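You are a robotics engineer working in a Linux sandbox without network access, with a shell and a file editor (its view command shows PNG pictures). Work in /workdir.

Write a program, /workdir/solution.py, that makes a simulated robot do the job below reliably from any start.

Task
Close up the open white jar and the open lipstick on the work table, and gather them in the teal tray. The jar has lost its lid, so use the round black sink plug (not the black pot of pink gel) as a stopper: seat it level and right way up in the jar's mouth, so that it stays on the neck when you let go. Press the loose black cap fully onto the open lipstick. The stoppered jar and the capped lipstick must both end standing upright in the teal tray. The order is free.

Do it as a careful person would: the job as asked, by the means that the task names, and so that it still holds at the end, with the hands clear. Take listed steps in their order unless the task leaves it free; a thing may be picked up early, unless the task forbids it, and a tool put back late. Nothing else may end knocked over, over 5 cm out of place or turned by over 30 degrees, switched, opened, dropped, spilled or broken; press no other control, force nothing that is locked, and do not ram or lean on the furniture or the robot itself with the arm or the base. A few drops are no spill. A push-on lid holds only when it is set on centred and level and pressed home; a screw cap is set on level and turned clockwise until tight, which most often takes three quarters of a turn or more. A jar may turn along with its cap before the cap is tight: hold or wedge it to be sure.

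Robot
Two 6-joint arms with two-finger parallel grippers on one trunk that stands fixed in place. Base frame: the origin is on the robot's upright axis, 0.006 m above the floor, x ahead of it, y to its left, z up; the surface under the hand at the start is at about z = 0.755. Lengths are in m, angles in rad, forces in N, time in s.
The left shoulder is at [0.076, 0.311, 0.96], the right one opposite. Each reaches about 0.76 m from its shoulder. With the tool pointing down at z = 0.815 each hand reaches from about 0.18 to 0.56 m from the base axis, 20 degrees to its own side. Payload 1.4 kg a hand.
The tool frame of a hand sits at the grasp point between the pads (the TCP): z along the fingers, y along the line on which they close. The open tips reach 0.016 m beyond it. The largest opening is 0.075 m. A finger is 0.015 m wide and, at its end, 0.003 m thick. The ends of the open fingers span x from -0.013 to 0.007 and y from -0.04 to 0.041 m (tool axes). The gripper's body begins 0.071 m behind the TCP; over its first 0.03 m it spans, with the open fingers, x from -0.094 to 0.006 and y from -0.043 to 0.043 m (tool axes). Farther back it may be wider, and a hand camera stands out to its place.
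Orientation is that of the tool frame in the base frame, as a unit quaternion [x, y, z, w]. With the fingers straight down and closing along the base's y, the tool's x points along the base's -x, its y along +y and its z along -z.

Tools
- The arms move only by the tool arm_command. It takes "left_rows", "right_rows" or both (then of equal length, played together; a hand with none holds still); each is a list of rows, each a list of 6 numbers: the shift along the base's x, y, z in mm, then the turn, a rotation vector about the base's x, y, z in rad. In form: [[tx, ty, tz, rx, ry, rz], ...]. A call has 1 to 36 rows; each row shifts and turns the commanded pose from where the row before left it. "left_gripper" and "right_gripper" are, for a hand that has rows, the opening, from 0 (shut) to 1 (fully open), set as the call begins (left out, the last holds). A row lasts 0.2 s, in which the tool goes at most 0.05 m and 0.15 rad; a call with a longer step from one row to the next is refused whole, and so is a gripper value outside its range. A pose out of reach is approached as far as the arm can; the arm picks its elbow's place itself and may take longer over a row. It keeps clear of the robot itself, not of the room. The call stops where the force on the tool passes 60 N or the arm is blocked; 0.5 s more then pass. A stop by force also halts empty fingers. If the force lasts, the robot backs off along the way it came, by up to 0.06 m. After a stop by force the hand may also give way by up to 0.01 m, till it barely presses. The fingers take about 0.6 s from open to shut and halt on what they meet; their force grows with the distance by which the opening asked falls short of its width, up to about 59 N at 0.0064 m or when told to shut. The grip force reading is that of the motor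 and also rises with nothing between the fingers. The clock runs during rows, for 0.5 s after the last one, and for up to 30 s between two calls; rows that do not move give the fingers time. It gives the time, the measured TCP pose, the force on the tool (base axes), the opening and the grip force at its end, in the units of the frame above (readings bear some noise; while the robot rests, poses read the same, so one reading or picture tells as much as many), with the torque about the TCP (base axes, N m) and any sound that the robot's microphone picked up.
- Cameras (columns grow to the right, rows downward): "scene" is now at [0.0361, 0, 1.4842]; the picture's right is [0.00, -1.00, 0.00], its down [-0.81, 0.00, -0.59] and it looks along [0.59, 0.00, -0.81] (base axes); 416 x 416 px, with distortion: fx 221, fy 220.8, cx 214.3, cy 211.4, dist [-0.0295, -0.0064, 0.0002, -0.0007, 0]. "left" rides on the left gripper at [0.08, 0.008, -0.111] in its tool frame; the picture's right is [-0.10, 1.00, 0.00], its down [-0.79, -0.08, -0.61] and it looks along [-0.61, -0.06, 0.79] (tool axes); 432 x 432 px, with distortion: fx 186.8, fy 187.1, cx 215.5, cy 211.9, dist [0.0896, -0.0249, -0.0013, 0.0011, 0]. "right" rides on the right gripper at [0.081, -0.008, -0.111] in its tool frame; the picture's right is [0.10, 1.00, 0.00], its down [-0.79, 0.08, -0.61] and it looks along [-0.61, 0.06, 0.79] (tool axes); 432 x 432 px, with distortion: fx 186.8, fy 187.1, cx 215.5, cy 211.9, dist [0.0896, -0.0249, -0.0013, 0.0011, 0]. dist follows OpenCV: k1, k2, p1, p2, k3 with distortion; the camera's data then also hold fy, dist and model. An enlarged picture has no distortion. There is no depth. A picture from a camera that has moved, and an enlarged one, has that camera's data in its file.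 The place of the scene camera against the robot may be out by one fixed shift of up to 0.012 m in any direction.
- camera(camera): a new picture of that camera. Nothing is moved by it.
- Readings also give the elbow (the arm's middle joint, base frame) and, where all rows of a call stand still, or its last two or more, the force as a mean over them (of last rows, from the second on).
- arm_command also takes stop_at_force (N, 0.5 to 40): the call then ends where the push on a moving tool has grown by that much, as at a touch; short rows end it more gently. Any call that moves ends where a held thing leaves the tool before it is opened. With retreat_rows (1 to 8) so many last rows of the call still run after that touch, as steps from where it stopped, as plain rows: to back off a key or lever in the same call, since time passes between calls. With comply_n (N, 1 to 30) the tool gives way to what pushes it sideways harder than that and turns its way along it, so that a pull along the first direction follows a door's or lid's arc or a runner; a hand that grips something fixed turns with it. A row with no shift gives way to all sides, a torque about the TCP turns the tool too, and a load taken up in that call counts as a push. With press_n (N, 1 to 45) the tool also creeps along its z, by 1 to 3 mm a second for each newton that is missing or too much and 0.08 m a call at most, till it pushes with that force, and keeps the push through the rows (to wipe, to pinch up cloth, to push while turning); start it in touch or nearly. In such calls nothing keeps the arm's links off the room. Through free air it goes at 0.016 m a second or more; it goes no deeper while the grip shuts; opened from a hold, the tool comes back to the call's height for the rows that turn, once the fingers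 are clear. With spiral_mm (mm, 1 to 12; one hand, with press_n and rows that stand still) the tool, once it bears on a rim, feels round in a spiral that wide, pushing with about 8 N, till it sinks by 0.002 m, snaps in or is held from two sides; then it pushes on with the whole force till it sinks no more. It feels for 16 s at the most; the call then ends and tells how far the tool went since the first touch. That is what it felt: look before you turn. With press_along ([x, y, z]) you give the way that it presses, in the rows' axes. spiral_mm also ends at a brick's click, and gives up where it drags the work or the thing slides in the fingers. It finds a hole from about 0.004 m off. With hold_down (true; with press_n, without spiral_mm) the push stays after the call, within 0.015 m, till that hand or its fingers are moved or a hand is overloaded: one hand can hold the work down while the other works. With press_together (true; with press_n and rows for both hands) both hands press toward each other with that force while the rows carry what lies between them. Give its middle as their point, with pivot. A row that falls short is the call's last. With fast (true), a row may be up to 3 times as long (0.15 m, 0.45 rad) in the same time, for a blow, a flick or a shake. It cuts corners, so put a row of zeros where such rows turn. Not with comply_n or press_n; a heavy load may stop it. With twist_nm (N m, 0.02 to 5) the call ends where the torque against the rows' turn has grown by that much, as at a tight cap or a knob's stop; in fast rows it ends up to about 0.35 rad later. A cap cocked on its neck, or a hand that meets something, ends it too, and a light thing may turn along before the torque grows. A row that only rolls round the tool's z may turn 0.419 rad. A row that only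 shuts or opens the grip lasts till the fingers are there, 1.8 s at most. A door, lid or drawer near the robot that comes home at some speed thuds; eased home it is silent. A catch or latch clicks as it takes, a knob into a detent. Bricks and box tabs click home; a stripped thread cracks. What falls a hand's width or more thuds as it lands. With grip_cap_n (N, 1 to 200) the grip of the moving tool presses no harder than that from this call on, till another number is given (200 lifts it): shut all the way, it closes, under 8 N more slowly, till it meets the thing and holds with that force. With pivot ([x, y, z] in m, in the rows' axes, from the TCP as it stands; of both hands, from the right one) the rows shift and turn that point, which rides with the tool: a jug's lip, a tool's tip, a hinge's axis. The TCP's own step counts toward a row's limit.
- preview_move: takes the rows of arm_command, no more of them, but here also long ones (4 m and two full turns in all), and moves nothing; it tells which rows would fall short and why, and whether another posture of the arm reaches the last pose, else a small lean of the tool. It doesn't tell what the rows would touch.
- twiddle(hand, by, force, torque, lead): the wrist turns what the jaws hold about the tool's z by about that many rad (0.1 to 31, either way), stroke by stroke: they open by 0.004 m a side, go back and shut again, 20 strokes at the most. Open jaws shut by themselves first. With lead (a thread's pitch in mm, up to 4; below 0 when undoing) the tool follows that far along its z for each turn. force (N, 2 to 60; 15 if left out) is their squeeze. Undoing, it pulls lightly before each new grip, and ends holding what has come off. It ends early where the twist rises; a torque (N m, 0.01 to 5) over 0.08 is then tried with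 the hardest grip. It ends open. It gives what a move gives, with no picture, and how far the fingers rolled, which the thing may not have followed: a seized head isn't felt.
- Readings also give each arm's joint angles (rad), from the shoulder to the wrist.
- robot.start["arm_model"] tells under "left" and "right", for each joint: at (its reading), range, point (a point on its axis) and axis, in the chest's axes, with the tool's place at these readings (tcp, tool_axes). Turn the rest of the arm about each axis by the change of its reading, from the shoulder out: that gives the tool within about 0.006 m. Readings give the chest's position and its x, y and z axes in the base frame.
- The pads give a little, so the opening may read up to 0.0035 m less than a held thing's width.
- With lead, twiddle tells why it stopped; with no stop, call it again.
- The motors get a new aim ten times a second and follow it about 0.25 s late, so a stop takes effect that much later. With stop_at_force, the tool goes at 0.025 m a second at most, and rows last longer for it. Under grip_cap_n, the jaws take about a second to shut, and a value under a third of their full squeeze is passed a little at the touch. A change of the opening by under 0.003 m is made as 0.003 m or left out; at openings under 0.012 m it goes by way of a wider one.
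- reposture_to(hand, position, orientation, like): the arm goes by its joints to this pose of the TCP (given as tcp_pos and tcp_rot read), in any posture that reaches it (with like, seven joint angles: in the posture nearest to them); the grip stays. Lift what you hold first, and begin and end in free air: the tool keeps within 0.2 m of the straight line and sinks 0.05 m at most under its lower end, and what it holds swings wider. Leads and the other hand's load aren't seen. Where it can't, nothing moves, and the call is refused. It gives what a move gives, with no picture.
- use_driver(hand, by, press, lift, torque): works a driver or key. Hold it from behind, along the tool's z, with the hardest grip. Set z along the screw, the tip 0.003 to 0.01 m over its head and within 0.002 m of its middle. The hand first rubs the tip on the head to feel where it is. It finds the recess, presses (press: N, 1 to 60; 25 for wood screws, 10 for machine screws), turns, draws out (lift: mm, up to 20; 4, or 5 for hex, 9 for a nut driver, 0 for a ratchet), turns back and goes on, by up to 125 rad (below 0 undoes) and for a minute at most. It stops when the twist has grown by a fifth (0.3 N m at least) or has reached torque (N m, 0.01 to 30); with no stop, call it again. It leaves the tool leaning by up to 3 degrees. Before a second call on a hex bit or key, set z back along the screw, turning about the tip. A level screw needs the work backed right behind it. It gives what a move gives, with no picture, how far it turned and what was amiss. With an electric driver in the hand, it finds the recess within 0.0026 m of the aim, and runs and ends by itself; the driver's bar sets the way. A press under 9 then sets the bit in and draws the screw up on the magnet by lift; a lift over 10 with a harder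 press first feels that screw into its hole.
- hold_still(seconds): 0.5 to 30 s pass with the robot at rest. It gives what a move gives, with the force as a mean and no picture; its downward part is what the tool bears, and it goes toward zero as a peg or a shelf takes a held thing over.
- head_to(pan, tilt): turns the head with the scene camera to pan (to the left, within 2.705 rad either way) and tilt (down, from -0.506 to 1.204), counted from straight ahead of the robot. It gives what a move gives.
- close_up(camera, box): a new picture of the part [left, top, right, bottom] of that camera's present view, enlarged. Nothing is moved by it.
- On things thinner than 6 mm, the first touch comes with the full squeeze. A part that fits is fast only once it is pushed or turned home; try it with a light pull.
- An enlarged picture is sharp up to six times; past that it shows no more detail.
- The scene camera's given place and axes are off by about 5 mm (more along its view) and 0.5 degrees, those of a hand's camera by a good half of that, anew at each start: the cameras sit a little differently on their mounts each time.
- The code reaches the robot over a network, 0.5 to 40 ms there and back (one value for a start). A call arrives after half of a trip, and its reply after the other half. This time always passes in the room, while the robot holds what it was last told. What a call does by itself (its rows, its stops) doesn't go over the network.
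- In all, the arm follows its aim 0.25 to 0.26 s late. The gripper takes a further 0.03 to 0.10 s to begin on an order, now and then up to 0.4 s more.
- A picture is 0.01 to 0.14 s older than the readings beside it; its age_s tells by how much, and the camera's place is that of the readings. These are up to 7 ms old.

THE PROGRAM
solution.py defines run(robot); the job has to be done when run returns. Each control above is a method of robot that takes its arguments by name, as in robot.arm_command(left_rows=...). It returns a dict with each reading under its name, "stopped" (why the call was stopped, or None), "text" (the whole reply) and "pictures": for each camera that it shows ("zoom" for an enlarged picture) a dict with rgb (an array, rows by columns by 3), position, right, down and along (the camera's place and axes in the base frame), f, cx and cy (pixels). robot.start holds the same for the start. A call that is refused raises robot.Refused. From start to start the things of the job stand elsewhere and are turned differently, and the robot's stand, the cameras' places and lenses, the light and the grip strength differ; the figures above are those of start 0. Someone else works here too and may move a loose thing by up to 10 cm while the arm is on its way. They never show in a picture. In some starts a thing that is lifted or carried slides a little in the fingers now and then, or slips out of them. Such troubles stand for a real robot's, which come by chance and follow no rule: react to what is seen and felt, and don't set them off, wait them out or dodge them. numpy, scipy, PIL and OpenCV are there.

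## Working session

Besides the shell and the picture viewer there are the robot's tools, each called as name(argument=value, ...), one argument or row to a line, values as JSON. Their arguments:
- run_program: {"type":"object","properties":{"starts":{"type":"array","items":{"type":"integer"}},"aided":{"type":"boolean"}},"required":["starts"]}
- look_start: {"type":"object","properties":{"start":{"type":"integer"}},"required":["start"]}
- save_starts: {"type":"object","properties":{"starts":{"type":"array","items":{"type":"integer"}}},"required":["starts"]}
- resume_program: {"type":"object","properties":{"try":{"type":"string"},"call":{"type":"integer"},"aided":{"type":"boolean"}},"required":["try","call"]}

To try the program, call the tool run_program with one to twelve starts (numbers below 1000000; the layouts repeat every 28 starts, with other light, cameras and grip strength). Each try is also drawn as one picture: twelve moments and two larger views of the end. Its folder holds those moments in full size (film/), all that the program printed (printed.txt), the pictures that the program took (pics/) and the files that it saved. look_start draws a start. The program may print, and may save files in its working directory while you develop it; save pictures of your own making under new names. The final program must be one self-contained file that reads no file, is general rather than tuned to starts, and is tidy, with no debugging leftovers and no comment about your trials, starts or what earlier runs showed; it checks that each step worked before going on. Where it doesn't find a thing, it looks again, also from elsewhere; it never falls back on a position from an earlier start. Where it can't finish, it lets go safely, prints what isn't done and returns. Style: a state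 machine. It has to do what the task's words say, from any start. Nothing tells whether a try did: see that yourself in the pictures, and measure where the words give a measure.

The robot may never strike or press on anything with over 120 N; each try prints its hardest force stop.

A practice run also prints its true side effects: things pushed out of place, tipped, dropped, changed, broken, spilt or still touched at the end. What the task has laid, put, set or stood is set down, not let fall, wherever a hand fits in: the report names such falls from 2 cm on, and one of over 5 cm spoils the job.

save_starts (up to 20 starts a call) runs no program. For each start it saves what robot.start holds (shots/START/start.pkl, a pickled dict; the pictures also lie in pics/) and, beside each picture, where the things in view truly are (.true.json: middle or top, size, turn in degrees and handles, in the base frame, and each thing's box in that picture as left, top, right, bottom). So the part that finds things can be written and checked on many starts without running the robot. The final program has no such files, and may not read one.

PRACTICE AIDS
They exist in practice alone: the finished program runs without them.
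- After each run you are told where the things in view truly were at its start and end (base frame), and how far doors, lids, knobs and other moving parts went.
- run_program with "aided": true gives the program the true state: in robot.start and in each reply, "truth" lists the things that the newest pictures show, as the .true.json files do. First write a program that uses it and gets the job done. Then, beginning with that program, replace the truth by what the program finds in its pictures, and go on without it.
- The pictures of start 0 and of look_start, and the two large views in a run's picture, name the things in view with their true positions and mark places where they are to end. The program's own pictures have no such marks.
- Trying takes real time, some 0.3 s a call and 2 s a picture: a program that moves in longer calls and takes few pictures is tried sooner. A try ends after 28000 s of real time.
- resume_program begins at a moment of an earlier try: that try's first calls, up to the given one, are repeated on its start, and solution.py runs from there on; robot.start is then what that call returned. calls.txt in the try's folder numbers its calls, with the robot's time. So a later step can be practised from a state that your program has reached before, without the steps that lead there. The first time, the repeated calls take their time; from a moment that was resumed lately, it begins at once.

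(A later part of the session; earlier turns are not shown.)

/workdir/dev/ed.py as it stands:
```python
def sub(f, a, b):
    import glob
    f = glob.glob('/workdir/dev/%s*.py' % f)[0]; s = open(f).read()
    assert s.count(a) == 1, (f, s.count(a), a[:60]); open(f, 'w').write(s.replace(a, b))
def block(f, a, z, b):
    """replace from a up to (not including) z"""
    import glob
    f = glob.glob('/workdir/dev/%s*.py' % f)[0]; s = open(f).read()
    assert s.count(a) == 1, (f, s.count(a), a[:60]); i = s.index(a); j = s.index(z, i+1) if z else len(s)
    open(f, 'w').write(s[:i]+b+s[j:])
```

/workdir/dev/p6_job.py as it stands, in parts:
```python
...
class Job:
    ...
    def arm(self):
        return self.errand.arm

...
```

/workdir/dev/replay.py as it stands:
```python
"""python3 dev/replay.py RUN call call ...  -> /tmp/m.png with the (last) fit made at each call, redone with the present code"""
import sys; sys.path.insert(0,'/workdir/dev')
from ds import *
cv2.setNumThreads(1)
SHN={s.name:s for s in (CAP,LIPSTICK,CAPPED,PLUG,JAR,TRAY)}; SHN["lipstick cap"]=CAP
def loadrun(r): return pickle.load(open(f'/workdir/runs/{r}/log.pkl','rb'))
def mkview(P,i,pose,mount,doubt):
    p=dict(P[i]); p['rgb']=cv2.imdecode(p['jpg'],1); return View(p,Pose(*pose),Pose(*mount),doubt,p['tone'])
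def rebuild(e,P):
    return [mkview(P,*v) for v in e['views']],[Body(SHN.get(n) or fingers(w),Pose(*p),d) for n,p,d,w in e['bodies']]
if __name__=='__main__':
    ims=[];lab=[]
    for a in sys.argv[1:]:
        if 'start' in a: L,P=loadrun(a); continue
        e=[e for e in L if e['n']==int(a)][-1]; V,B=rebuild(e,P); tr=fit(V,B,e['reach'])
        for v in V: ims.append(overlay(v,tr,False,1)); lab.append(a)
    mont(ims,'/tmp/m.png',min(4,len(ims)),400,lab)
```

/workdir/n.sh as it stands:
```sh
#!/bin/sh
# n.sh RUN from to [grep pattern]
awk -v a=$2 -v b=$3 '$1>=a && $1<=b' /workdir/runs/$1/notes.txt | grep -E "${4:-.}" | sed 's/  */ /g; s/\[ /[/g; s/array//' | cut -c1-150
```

run_program(
  starts=[4,9,10,11,12,13],
  aided=true,
)

```text
start 4: the program ran to its end; ended at 226 s after 254 calls; force stops 0; side effects: tray lipstick/cap is still touched; picture: runs/019_start4/film.png
truly, at the start (base frame, m): lipstick middle [0.511, 0.036, 0.789], turned -112.0 degrees; nail remover jar middle [0.467, -0.081, 0.796], turned -160.0 degrees; teal sorting tray top [0.31, -0.053, 0.76], turned -80.0 degrees; plug middle [0.434, -0.185, 0.77], turned -45.0 degrees; lipstick cap middle [0.426, 0.149, 0.778], turned 85.0 degrees; sorting tray middle [0.31, -0.053, 0.766], turned -80.0 degrees; used tip bar middle [0.561, 0.086, 0.765], turned 91.0 degrees; bare tip bar middle [0.572, 0.2, 0.765], turned 85.0 degrees; settled polish bottle middle [0.547, -0.174, 0.793], turned -95.0 degrees; settled polish bottle middle [0.551, -0.124, 0.793], turned -95.0 degrees; settled polish bottle middle [0.542, -0.224, 0.793], turned -95.0 degrees; used tip bar middle [0.606, 0.082, 0.765], turned 94.0 degrees; filled resin mould middle [0.57, -0.036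, 0.763], turned 93.0 degrees; bare tip bar middle [0.616, 0.196, 0.765], turned 88.0 degrees; badge blank middle [0.546, -0.284, 0.76], turned -95.0 degrees; painted tip bar middle [0.582, 0.315, 0.765], turned 79.0 degrees
truly, at the end (base frame, m): lipstick middle [0.522, 0.032, 0.791], turned -112.0 degrees; nail remover jar middle [0.495, -0.027, 0.796], turned -155.0 degrees; teal sorting tray top [0.31, -0.053, 0.76], turned -80.0 degrees; plug middle [0.434, -0.185, 0.77], turned -45.0 degrees; lipstick cap middle [0.525, 0.029, 0.828], turned 66.0 degrees; used tip bar middle [0.561, 0.086, 0.765], turned 91.0 degrees; filled resin mould middle [0.57, -0.036, 0.763], turned 93.0 degrees; used tip bar middle [0.606, 0.082, 0.765], turned 94.0 degrees; electric nail file middle [0.657, -0.003, 0.768], turned 87.0 degrees; settled polish bottle middle [0.551, -0.124, 0.793], turned -95.0 degrees; settled polish bottle middle [0.547, -0.174, 0.793], turned -95.0 degrees; electric nail file switch middle [0.654, -0.063, 0.785], slid to 0.0 (shut 0.0, open 0.012); settled polish bottle middle [0.542, -0.224, 0.793], turned -95.0 degrees; bare tip bar middle [0.572, 0.2, 0.765], turned 85.0 degrees; bare tip bar middle [0.616, 0.196, 0.765], turned 88.0 degrees; sorting tray middle [0.31, -0.053, 0.766], turned -80.0 degrees
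truly, parts that move: remover tin lid turns from 0 (shut) to 105 (open) degrees: -0 at the start, -0 to -0 on the way, -0 at the end; electric nail file switch slides from 0 (shut) to 12 (open) mm: 0 at the start, 0 to 0 on the way, 0 at the end
[36] thread_cap: the open lipstick is not where it was
[89] thread_cap: the open lipstick is not where it was
[146] thread_cap: the open lipstick is not where it was
[254] thread_cap: the cap does not go down into its place
cpu 12 {'lip': (522, 32, 791, -112, 18), 'jar': (495, -27, 796, -155, 0), 'plug': (434, -185, 770, -45, 0), 'tray': (310, -53, 766, -80, 0), 'cap': (525, 29, 828, 66, 7)}

start 9: the program ran to its end; ended at 90 s after 148 calls; force stops 0; side effects: tray lipstick/cap is still touched; picture: runs/019_start9/film.png
truly, at the start (base frame, m): lipstick middle [0.515, 0.175, 0.797], turned -178.0 degrees; nail remover jar middle [0.528, 0.018, 0.804], turned -158.0 degrees; teal sorting tray top [0.411, 0.026, 0.767], turned 89.0 degrees; plug middle [0.487, -0.151, 0.777], turned 147.0 degrees; sorting tray middle [0.411, 0.026, 0.774], turned 89.0 degrees; settled polish bottle middle [0.622, -0.117, 0.801], turned -87.0 degrees; settled polish bottle middle [0.619, -0.067, 0.801], turned -87.0 degrees; settled polish bottle middle [0.625, -0.167, 0.801], turned -87.0 degrees; lipstick cap middle [0.455, 0.184, 0.786], turned 93.0 degrees; filled resin mould middle [0.624, 0.023, 0.771], turned 101.0 degrees; badge blank middle [0.638, -0.226, 0.768], turned -87.0 degrees; painted tip bar middle [0.585, 0.372, 0.773], turned 87.0 degrees; badge blank middle [0.642, -0.301, 0.768], turned -87.0 degrees; used tip bar middle [0.597, 0.142, 0.773], turned 99.0 degrees
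truly, at the end (base frame, m): lipstick middle [0.518, 0.174, 0.797], turned -178.0 degrees; nail remover jar middle [0.528, 0.018, 0.804], turned -158.0 degrees; teal sorting tray top [0.411, 0.026, 0.767], turned 89.0 degrees; plug middle [0.487, -0.151, 0.777], turned 147.0 degrees; lipstick cap middle [0.519, 0.174, 0.816], turned 92.0 degrees; used tip bar middle [0.597, 0.142, 0.773], turned 99.0 degrees; bare tip bar middle [0.591, 0.257, 0.773], turned 93.0 degrees; used tip bar middle [0.642, 0.144, 0.773], turned 102.0 degrees; bare tip bar middle [0.636, 0.259, 0.773], turned 96.0 degrees; sorting tray middle [0.411, 0.026, 0.774], turned 89.0 degrees; filled resin mould middle [0.624, 0.023, 0.771], turned 101.0 degrees; gel brush middle [0.694, 0.258, 0.769], turned 97.0 degrees; painted tip bar middle [0.585, 0.372, 0.773], turned 87.0 degrees; electric nail file middle [0.706, 0.069, 0.776], turned 95.0 degrees; painted tip bar middle [0.629, 0.374, 0.773], turned 90.0 degrees; electric nail file switch middle [0.712, 0.008, 0.792], slid to 0.0 (shut 0.0, open 0.012)
truly, parts that move: electric nail file switch slides from 0 (shut) to 12 (open) mm: 0 at the start, 0 to 0 on the way, 0 at the end; remover tin lid turns from 0 (shut) to 105 (open) degrees: -0 at the start, -0 to -0 on the way, -0 at the end
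[148]              ~~~~~~^^^^^^^^^^^^^^
  File "solution.py", line 1219, in g
    after(self, r, pre, *a); return r
    ~~~~~^^^^^^^^^^^^^^^^^^
  File "solution.py", line 1230, in _e
    o = [(round(np.arctan2(-p.R[0, 1], p.R[1, 1])/DEG), round(-np.arcsin(p.R[2, 0])/DEG), round(table.clearance(p, s.opening, [s.shape, s.onto][:i+1])*1000)) for i, p in enumerate((table.things[s.shape].pose @ s.hold, table.things[s.onto].pose @ s.place @ s.hold))]
                                                                                                                                                                                     ~~~~~~~~~~~~^^^^^^^^^
KeyError: <<run_path>.Shape object at 0x7fd63625c2d0>

cpu 9 {'lip': (518, 174, 797, -178, 0), 'jar': (528, 18, 804, -158, 0), 'plug': (487, -151, 777, 147, 0), 'tray': (411, 26, 774, 89, 0), 'cap': (519, 174, 816, 92, 1)}

start 10: the program ran to its end; ended at 75 s after 110 calls; force stops 0; side effects: tray lipstick/cap is still touched; picture: runs/019_start10/film.png
truly, at the start (base frame, m): lipstick middle [0.498, 0.169, 0.796], turned -41.0 degrees; nail remover jar middle [0.508, -0.102, 0.803], turned -97.0 degrees; teal sorting tray top [0.374, -0.019, 0.767], turned 124.0 degrees; plug middle [0.34, -0.168, 0.777], turned -127.0 degrees; sorting tray middle [0.374, -0.019, 0.773], turned 124.0 degrees; settled polish bottle middle [0.604, -0.185, 0.8], turned -91.0 degrees; settled polish bottle middle [0.605, -0.135, 0.8], turned -91.0 degrees; settled polish bottle middle [0.604, -0.235, 0.8], turned -91.0 degrees; lipstick cap middle [0.457, 0.126, 0.785], turned 89.0 degrees; filled resin mould middle [0.616, -0.046, 0.77], turned 97.0 degrees; badge blank middle [0.613, -0.296, 0.767],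 turned -91.0 degrees; painted tip bar middle [0.599, 0.305, 0.772], turned 83.0 degrees; badge blank middle [0.613, -0.371, 0.767], turned -91.0 degrees; used tip bar middle [0.597, 0.075, 0.772], turned 95.0 degrees
truly, at the end (base frame, m): lipstick middle [0.497, 0.169, 0.797], turned -41.0 degrees; nail remover jar middle [0.508, -0.102, 0.803], turned -97.0 degrees; teal sorting tray top [0.374, -0.019, 0.767], turned 124.0 degrees; plug middle [0.34, -0.168, 0.777], turned -127.0 degrees; lipstick cap middle [0.498, 0.169, 0.816], turned 50.0 degrees; bare tip bar middle [0.598, 0.19, 0.772], turned 89.0 degrees; used tip bar middle [0.597, 0.075, 0.772], turned 95.0 degrees; bare tip bar middle [0.643, 0.189, 0.772], turned 92.0 degrees; painted tip bar middle [0.599, 0.305, 0.772], turned 83.0 degrees; used tip bar middle [0.642, 0.074, 0.772], turned 98.0 degrees; painted tip bar middle [0.644, 0.304, 0.772], turned 86.0 degrees; gel brush middle [0.701, 0.184, 0.769], turned 93.0 degrees; sorting tray middle [0.374, -0.019, 0.773], turned 124.0 degrees; filled resin mould middle [0.616, -0.046, 0.77], turned 97.0 degrees; gel pot middle [0.704, 0.334, 0.774], turned 89.0 degrees; electric nail file middle [0.7, -0.006, 0.775], turned 91.0 degrees
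[110]              ~~~~~~^^^^^^^^^^^^^^
  File "solution.py", line 1219, in g
    after(self, r, pre, *a); return r
    ~~~~~^^^^^^^^^^^^^^^^^^
  File "solution.py", line 1230, in _e
    o = [(round(np.arctan2(-p.R[0, 1], p.R[1, 1])/DEG), round(-np.arcsin(p.R[2, 0])/DEG), round(table.clearance(p, s.opening, [s.shape, s.onto][:i+1])*1000)) for i, p in enumerate((table.things[s.shape].pose @ s.hold, table.things[s.onto].pose @ s.place @ s.hold))]
                                                                                                                                                                                     ~~~~~~~~~~~~^^^^^^^^^
KeyError: <<run_path>.Shape object at 0x7f11428582d0>

cpu 7 {'lip': (497, 169, 797, -41, 1), 'jar': (508, -102, 803, -97, 0), 'plug': (340, -168, 777, -127, 0), 'tray': (374, -19, 773, 124, 0), 'cap': (498, 169, 816, 50, 1)}

start 11: the program ran to its end; ended at 76 s after 114 calls; force stops 0; side effects: tray lipstick/cap is still touched; picture: runs/019_start11/film.png
truly, at the start (base frame, m): lipstick middle [0.525, 0.25, 0.799], turned -62.0 degrees; nail remover jar middle [0.543, -0.112, 0.806], turned 59.0 degrees; teal sorting tray top [0.415, -0.061, 0.769], turned 76.0 degrees; plug middle [0.439, -0.195, 0.779], turned -138.0 degrees; sorting tray middle [0.415, -0.061, 0.776], turned 76.0 degrees; settled polish bottle middle [0.632, -0.171, 0.803], turned -90.0 degrees; settled polish bottle middle [0.633, -0.121, 0.803], turned -90.0 degrees; settled polish bottle middle [0.633, -0.071, 0.803], turned -90.0 degrees; lipstick cap middle [0.485, 0.19, 0.788], turned 90.0 degrees; badge blank middle [0.642, -0.231, 0.77], turned -90.0 degrees; badge blank middle [0.641, -0.306, 0.77], turned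 -90.0 degrees; filled resin mould middle [0.644, 0.019, 0.773], turned 98.0 degrees; painted tip bar middle [0.627, 0.369, 0.775], turned 84.0 degrees
truly, at the end (base frame, m): lipstick middle [0.526, 0.249, 0.799], turned -63.0 degrees; nail remover jar middle [0.543, -0.112, 0.806], turned 59.0 degrees; teal sorting tray top [0.415, -0.061, 0.769], turned 76.0 degrees; plug middle [0.439, -0.195, 0.779], turned -138.0 degrees; lipstick cap middle [0.526, 0.249, 0.818], turned 117.0 degrees; bare tip bar middle [0.626, 0.254, 0.775], turned 90.0 degrees; bare tip bar middle [0.671, 0.254, 0.775], turned 93.0 degrees; used tip bar middle [0.625, 0.139, 0.775], turned 96.0 degrees; painted tip bar middle [0.627, 0.369, 0.775], turned 84.0 degrees; used tip bar middle [0.67, 0.139, 0.775], turned 99.0 degrees; painted tip bar middle [0.672, 0.369, 0.775], turned 87.0 degrees; gel brush middle [0.729, 0.248, 0.771], turned 94.0 degrees; gel pot middle [0.732, 0.398, 0.777], turned 90.0 degrees; filled resin mould middle [0.644, 0.019, 0.773], turned 98.0 degrees; electric nail file middle [0.728, 0.059, 0.778], turned 92.0 degrees; electric nail file switch middle [0.73, -0.002, 0.794], slid to 0.0 (shut 0.0, open 0.012)
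truly, parts that move: electric nail file switch slides from 0 (shut) to 12 (open) mm: 0 at the start, 0 to 0 on the way, 0 at the end
[114]              ~~~~~~^^^^^^^^^^^^^^
  File "solution.py", line 1219, in g
    after(self, r, pre, *a); return r
    ~~~~~^^^^^^^^^^^^^^^^^^
  File "solution.py", line 1230, in _e
    o = [(round(np.arctan2(-p.R[0, 1], p.R[1, 1])/DEG), round(-np.arcsin(p.R[2, 0])/DEG), round(table.clearance(p, s.opening, [s.shape, s.onto][:i+1])*1000)) for i, p in enumerate((table.things[s.shape].pose @ s.hold, table.things[s.onto].pose @ s.place @ s.hold))]
                                                                                                                                                                                     ~~~~~~~~~~~~^^^^^^^^^
KeyError: <<run_path>.Shape object at 0x7f69ba1782d0>

cpu 7 {'lip': (526, 249, 799, -63, 0), 'jar': (543, -112, 806, 59, 0), 'plug': (439, -195, 779, -138, 0), 'tray': (415, -61, 776, 76, 0), 'cap': (526, 249, 818, 117, 0)}

start 12: the program ran to its end; ended at 143 s after 195 calls; force stops 0; side effects: tray lipstick/cap is still touched; picture: runs/019_start12/film.png
truly, at the start (base frame, m): lipstick middle [0.537, 0.161, 0.792], turned -21.0 degrees; nail remover jar middle [0.498, -0.077, 0.799], turned 65.0 degrees; teal sorting tray top [0.321, -0.028, 0.762], turned -126.0 degrees; plug middle [0.419, -0.144, 0.772], turned 103.0 degrees; sorting tray middle [0.321, -0.028, 0.769], turned -126.0 degrees; settled polish bottle middle [0.469, -0.25, 0.796], turned -130.0 degrees; settled polish bottle middle [0.501, -0.212, 0.796], turned -130.0 degrees; badge blank middle [0.437, -0.302, 0.763], turned -130.0 degrees; badge blank middle [0.389, -0.36, 0.763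], turned -130.0 degrees; settled polish bottle middle [0.533, -0.174, 0.796], turned -130.0 degrees; badge blank middle [0.34, -0.417, 0.763], turned -130.0 degrees; remover tin lid middle [0.557, -0.299, 0.783], turned to -0.0 degrees (shut 0.0, open 105.0); polish remover tin middle [0.558, -0.3, 0.769], turned -130.0 degrees; filled resin mould middle [0.599, -0.112, 0.766], turned 58.0 degrees; silver ring middle [0.276, -0.493, 0.763], turned 50.0 degrees; electric nail file switch middle [0.652, -0.183, 0.787], slid to 0.0 (shut 0.0, open 0.012)
truly, at the end (base frame, m): lipstick middle [0.541, 0.161, 0.792], turned -20.0 degrees; nail remover jar middle [0.498, -0.077, 0.799], turned 65.0 degrees; teal sorting tray top [0.321, -0.028, 0.762], turned -126.0 degrees; plug middle [0.419, -0.144, 0.772], turned 103.0 degrees; lipstick cap middle [0.542, 0.16, 0.812], turned 71.0 degrees; used tip bar middle [0.661, -0.007, 0.768], turned 56.0 degrees; bare tip bar middle [0.736, 0.08, 0.768], turned 50.0 degrees; used tip bar middle [0.696, -0.036, 0.768], turned 59.0 degrees; silver ring middle [0.276, -0.493, 0.763], turned 50.0 degrees; bare tip bar middle [0.77, 0.051, 0.768], turned 53.0 degrees; silver bangle middle [0.227, -0.55, 0.765], turned 50.0 degrees; badge blank middle [0.34, -0.417, 0.763], turned -130.0 degrees; painted tip bar middle [0.81, 0.168, 0.768], turned 44.0 degrees; filled resin mould middle [0.599, -0.112, 0.766], turned 58.0 degrees; sorting tray middle [0.321, -0.028, 0.769], turned -126.0 degrees; steel cuff middle [0.179, -0.607, 0.769], turned 50.0 degrees
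truly, parts that move: remover tin lid turns from 0 (shut) to 105 (open) degrees: -0 at the start, -0 to -0 on the way, -0 at the end; electric nail file switch slides from 0 (shut) to 12 (open) mm: 0 at the start, 0 to 0 on the way, 0 at the end; ultrasonic cleaner start button slides from 0 (shut) to 2 (open) mm: -0 at the start, -0 to -0 on the way, -0 at the end; ultrasonic cleaner lid turns from 0 (shut) to 100 (open) degrees: -0 at the start, -0 to -0 on the way, -0 at the end
[37] approach: cannot get the fingers around the cap
[73] approach: cannot get the fingers around the cap
[195]              ~~~~~~^^^^^^^^^^^^^^
  File "solution.py", line 1219, in g
    after(self, r, pre, *a); return r
    ~~~~~^^^^^^^^^^^^^^^^^^
  File "solution.py", line 1230, in _e
    o = [(round(np.arctan2(-p.R[0, 1], p.R[1, 1])/DEG), round(-np.arcsin(p.R[2, 0])/DEG), round(table.clearance(p, s.opening, [s.shape, s.onto][:i+1])*1000)) for i, p in enumerate((table.things[s.shape].pose @ s.hold, table.things[s.onto].pose @ s.place @ s.hold))]
                                                                                                                                                                                     ~~~~~~~~~~~~^^^^^^^^^
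KeyError: <<run_path>.Shape object at 0x7fd1f1b742d0>

cpu 9 {'lip': (541, 161, 792, -20, 3), 'jar': (498, -77, 799, 65, 0), 'plug': (419, -144, 772, 103, 0), 'tray': (321, -28, 769, -126, 0), 'cap': (542, 160, 812, 71, 3)}

start 13: the program ran to its end; ended at 100 s after 169 calls; force stops 0; side effects: tray lipstick/cap is still touched; picture: runs/019_start13/film.png
truly, at the start (base frame, m): lipstick middle [0.54, 0.179, 0.794], turned 26.0 degrees; nail remover jar middle [0.518, 0.03, 0.801], turned -68.0 degrees; teal sorting tray top [0.396, 0.003, 0.765], turned 82.0 degrees; plug middle [0.47, -0.136, 0.775], turned 2.0 degrees; lipstick cap middle [0.452, 0.201, 0.783], turned 95.0 degrees; sorting tray middle [0.396, 0.003, 0.771], turned 82.0 degrees; bare tip bar middle [0.585, 0.279, 0.77], turned 95.0 degrees; used tip bar middle [0.596, 0.165, 0.77], turned 101.0 degrees; painted tip bar middle [0.574, 0.394, 0.77], turned 89.0 degrees; bare tip bar middle [0.63, 0.284, 0.77], turned 98.0 degrees; used tip bar middle [0.641, 0.169, 0.77], turned 104.0 degrees; painted tip bar middle [0.619, 0.398, 0.77], turned 92.0 degrees; filled resin mould middle [0.628, 0.047, 0.768], turned 103.0 degrees; gel brush middle [0.688, 0.284, 0.766], turned 99.0 degrees; settled polish bottle middle [0.626, -0.043, 0.798], turned -85.0 degrees; settled polish bottle middle [0.631, -0.093, 0.798], turned -85.0 degrees
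truly, at the end (base frame, m): lipstick middle [0.541, 0.178, 0.794], turned 26.0 degrees; nail remover jar middle [0.518, 0.03, 0.801], turned -68.0 degrees; teal sorting tray top [0.396, 0.003, 0.765], turned 82.0 degrees; plug middle [0.47, -0.136, 0.775], turned 2.0 degrees; lipstick cap middle [0.541, 0.178, 0.814], turned 115.0 degrees; used tip bar middle [0.596, 0.165, 0.77], turned 101.0 degrees; used tip bar middle [0.641, 0.169, 0.77], turned 104.0 degrees; bare tip bar middle [0.585, 0.279, 0.77], turned 95.0 degrees; bare tip bar middle [0.63, 0.284, 0.77], turned 98.0 degrees; filled resin mould middle [0.628, 0.047, 0.768], turned 103.0 degrees; gel brush middle [0.688, 0.284, 0.766], turned 99.0 degrees; electric nail file middle [0.708, 0.096, 0.773], turned 97.0 degrees; painted tip bar middle [0.574, 0.394, 0.77], turned 89.0 degrees; sorting tray middle [0.396, 0.003, 0.771], turned 82.0 degrees; settled polish bottle middle [0.626, -0.043, 0.798], turned -85.0 degrees; painted tip bar middle [0.619, 0.398, 0.77], turned 92.0 degrees
[169]              ~~~~~~^^^^^^^^^^^^^^
  File "solution.py", line 1219, in g
    after(self, r, pre, *a); return r
    ~~~~~^^^^^^^^^^^^^^^^^^
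  File "solution.py", line 1230, in _e
    o = [(round(np.arctan2(-p.R[0, 1], p.R[1, 1])/DEG), round(-np.arcsin(p.R[2, 0])/DEG), round(table.clearance(p, s.opening, [s.shape, s.onto][:i+1])*1000)) for i, p in enumerate((table.things[s.shape].pose @ s.hold, table.things[s.onto].pose @ s.place @ s.hold))]
                                                                                                                                                                                     ~~~~~~~~~~~~^^^^^^^^^
KeyError: <<run_path>.Shape object at 0x7ff0de9742d0>

cpu 9 {'lip': (541, 178, 794, 26, 0), 'jar': (518, 30, 801, -68, 0), 'plug': (470, -136, 775, 2, 0), 'tray': (396, 3, 771, 82, 0), 'cap': (541, 178, 814, 115, 0)}
```

```bash
cd /workdir && python3 - <<'E'
import sys; sys.path.insert(0,'dev')
from ed import *
sub('dbg','(table.things[s.shape].pose @ s.hold, table','(s.arm.pose if s.arm.held else table.things[s.shape].pose @ s.hold, table')
sub('dbg','[-700:]','[-300:]')
E
export OMP_NUM_THREADS=1; python3 dev/sum.py 019; ./n.sh 019_start12 10 37 "sight|ERR|true" | cut -c1-110; ./n.sh 019_start4 196 254 "lower|pair|hop|sight" | cut -c1-72 | head -50 | awk 'NR<12 || /lower|hop/'; python3 dev/replay.py 019_start4 36 89 214 230
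```

```text
4 L(67,50) L(65,2) L(65,2) L(65,2) hops0 tilt18 | 60:conf jar 0.00/0.14; 245:pair l 0.01/0.69
9 L(37,74) 31:cap d10/7° 37:cap d10/1° thr@130 hops2 F12 hops0 tilt8 | 36:sigh l 0.57/0.77; 31:load cap 0.58/0.77
10 L(21,95) thr@94 hops1 F6 hops0 tilt3 | 10:conf jar 0.67/0.96; 28:sigh cap 0.82/0.85
11 L(27,97) thr@96 hops0 F12 hops0 tilt3 | 29:sigh cap 0.76/0.82; 10:conf jar 0.65/0.97
12 L(28,95) L(22,77) L(22,77) thr@181 hops1 F6 hops0 tilt4 | 109:load cap 0.32/0.54; 56:sigh cap 0.42/0.54
13 L(60,77) 42:cap d3/3° thr@153 hops0 F12 hops0 tilt2 | 96:pair l 0.56/0.95; 87:pair l 0.57/0.95
 13 ERRAND cap left [(-41, 29, 28), (-20, 29, 95)]
 15 true cap 587 121 781 y50 t0
 18 sight left cap m0.91 s0.87 err [3.2 1.3 1.3 -1.3 -1.3 -0.1] d [3.2 1.3 1.3 -1.3 -1.3 -0.1]
 21 sight left cap m0.92 s0.95 err [4.6 -2.5 -0.7 -1.3 -1.3 -1.5] d [1.4 -3.8 -2. 0. 0. -1.4]
 24 sight left cap m0.89 s0.93 err [4.8 -4.1 -0.4 -1.3 -1.3 -1.7] d [0.2 -1.6 0.3 0. -0. -0.2]
 27 sight left cap m0.88 s0.94 err [3. -2.3 0.2 -1.3 -1.3 -1.5] d [-1.8 1.8 0.7 0. -0. 0.2]
 32 sight left cap m0.82 s0.99 err [-6.6 6.7 10.6 -1.2 -1.4 -1.8] d [-9.5 9. 10.3 0. -0. -0.3]
 35 sight left cap m0.89 s0.89 err [4.5 0.2 0.5 -1.2 -1.4 -1.1] d [11. -6.5 -10.1 0.1 -0. 0.7]
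197 pair open l m0.81 s0.97 cap m0.94 s0.99 d [0. -0. 0.5 -0.4 2.2 -0.3]
200 pair open l m0.84 s0.92 cap m0.96 s1.00 d [-0.1 0.1 -0.1 -0.6 -0.4 -
203 pair open l m0.82 s0.96 cap m0.94 s0.95 d [0. 0. 0.2 -0.5 -0. -0.1]
206 pair open l m0.81 s0.97 cap m0.94 s0.95 d [-0.1 -0. 0.2 0.1 -0.1 -0.
206 lower [1.4 3.5 -34.4] off 6.75 lag 0.00 tilt 1.27 0.00
209 pair open l m0.82 s0.97 cap m0.95 s0.98 d [-0.1 -0. 0. -0. -0.4 -0.1
209 lower [-1.1 0.3 -34.7] off 0.71 lag 0.25 tilt 1.60 0.00
212 pair open l m0.82 s0.91 cap m0.94 s0.95 d [0.1 -0. -0.1 0.2 0.2 -0.1
212 lower [-4.6 2.3 -32.3] off 7.57 lag 10.04 tilt 2.14 0.00
215 pair open l m0.83 s0.84 cap m0.96 s0.88 d [0.1 0.1 -0.1 -0. 0. -0. ]
215 lower [2.6 -1.4 -23. ] off 6.77 lag 0.69 tilt 0.95 0.77
218 lower [-0.8 0. -25.7] off 0.79 lag 3.43 tilt 1.64 0.77
221 lower [-4. 1.8 -22.6] off 6.07 lag 9.33 tilt 2.16 0.75
224 lower [-0.2 -0.4 -15.3] off 1.81 lag 2.01 tilt 1.38 0.73
227 lower [-2.3 0.7 -15.1] off 2.64 lag 7.20 tilt 1.90 0.83
230 lower [-0.6 -0.1 -12.3] off 0.98 lag 9.69 tilt 2.14 0.25
233 lower [0.8 -0.6 -8. ] off 3.09 lag 9.72 tilt 1.89 0.87
236 lower [-1.4 0.5 -8.4] off 1.08 lag 10.12 tilt 2.41 1.01
239 lower [-0.1 -0.1 -7.4] off 1.45 lag 12.07 tilt 2.41 1.60
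242 lower [2.8 -2.3 -6.5] off 7.25 lag 13.76 tilt 2.31 0.97
245 lower [4.2 -2.8 -10.1] off 9.53 lag 17.32 tilt 2.82 1.10
248 lower [-0.7 1.8 -11.1] off 2.21 lag 18.29 tilt 3.73 1.67
251 lower [-0.1 2. -11.2] off 2.62 lag 22.34 tilt 4.10 3.55
254 lower [-1.4 2.6 -10.7] off 3.46 lag 24.15 tilt 4.60 4.89Traceback (most recent call last):
  File "/workdir/dev/replay.py", line 15, in <module>
    e=[e for e in L if e['n']==int(a)][-1]; V,B=rebuild(e,P); tr=fit(V,B,e['reach'])
      ~~~~~~~~~~~~~~~~~~~~~~~~~~~~~~~~^^^^
IndexError: list index out of range
```

```bash
cd /workdir && export OMP_NUM_THREADS=1; python3 dev/replay.py 019_start4 89 233 245 019_start12 32 56 109 019_start9 31 36 019_start13 96; ./n.sh 019_start4 228 254 "pair|true" | cut -c1-90
```

```text
228 true cap 511 37 836 y66 t4
230 pair open l m0.82 s0.83 cap m0.95 s0.84 d [0.2 0. -0.4 -0. -0. -0. ]
231 true cap 511 37 830 y66 t4
233 pair open l m0.61 s0.88 cap m0.94 s0.73 d [0.3 0.1 -0.9 0. -0. -0. ]
234 true lip 511 36 790 y-112 t1 | cap 512 36 831 y66 t4
236 pair open l m0.69 s0.90 cap m0.96 s0.82 d [0.1 -0. 0.2 -0. 0. -0. ]
237 true lip 511 36 789 y-112 t0 | cap 512 36 829 y66 t4
239 pair open l m0.57 s0.84 cap m0.94 s0.89 d [0.2 0.1 -0.8 0. -0. -0. ]
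240 true lip 511 36 790 y-112 t0 | cap 512 36 825 y66 t4
242 pair open l m0.01 s0.84 cap m0.95 s0.91 d [0.3 0. -0.5 0. -0. -0. ]
243 true lip 514 35 790 y-111 t3 | cap 515 35 826 y66 t5
244 true cap 515 34 826 y66 t5
245 true lip 514 35 790 y-111 t4
245 pair open l m0.01 s0.69 cap m0.95 s0.90 d [0.1 -0. -0.1 0. 0. 0. ]
246 true lip 519 33 791 y-112 t13 | cap 522 30 828 y66 t6
248 pair open l m0.01 s0.74 cap m0.95 s0.91 d [0. 0. 0.1 0. 0. 0. ]
249 true lip 520 32 791 y-112 t15 | cap 523 30 828 y66 t6
251 pair open l m0.01 s0.71 cap m0.95 s0.93 d [-0. 0. 0. 0. 0. 0.]
252 true lip 522 32 791 y-112 t18 | cap 525 29 828 y66 t7
254 pair open l m0.01 s0.69 cap m0.95 s0.91 d [-0.1 -0. 0.1 0. 0. 0. ]
```

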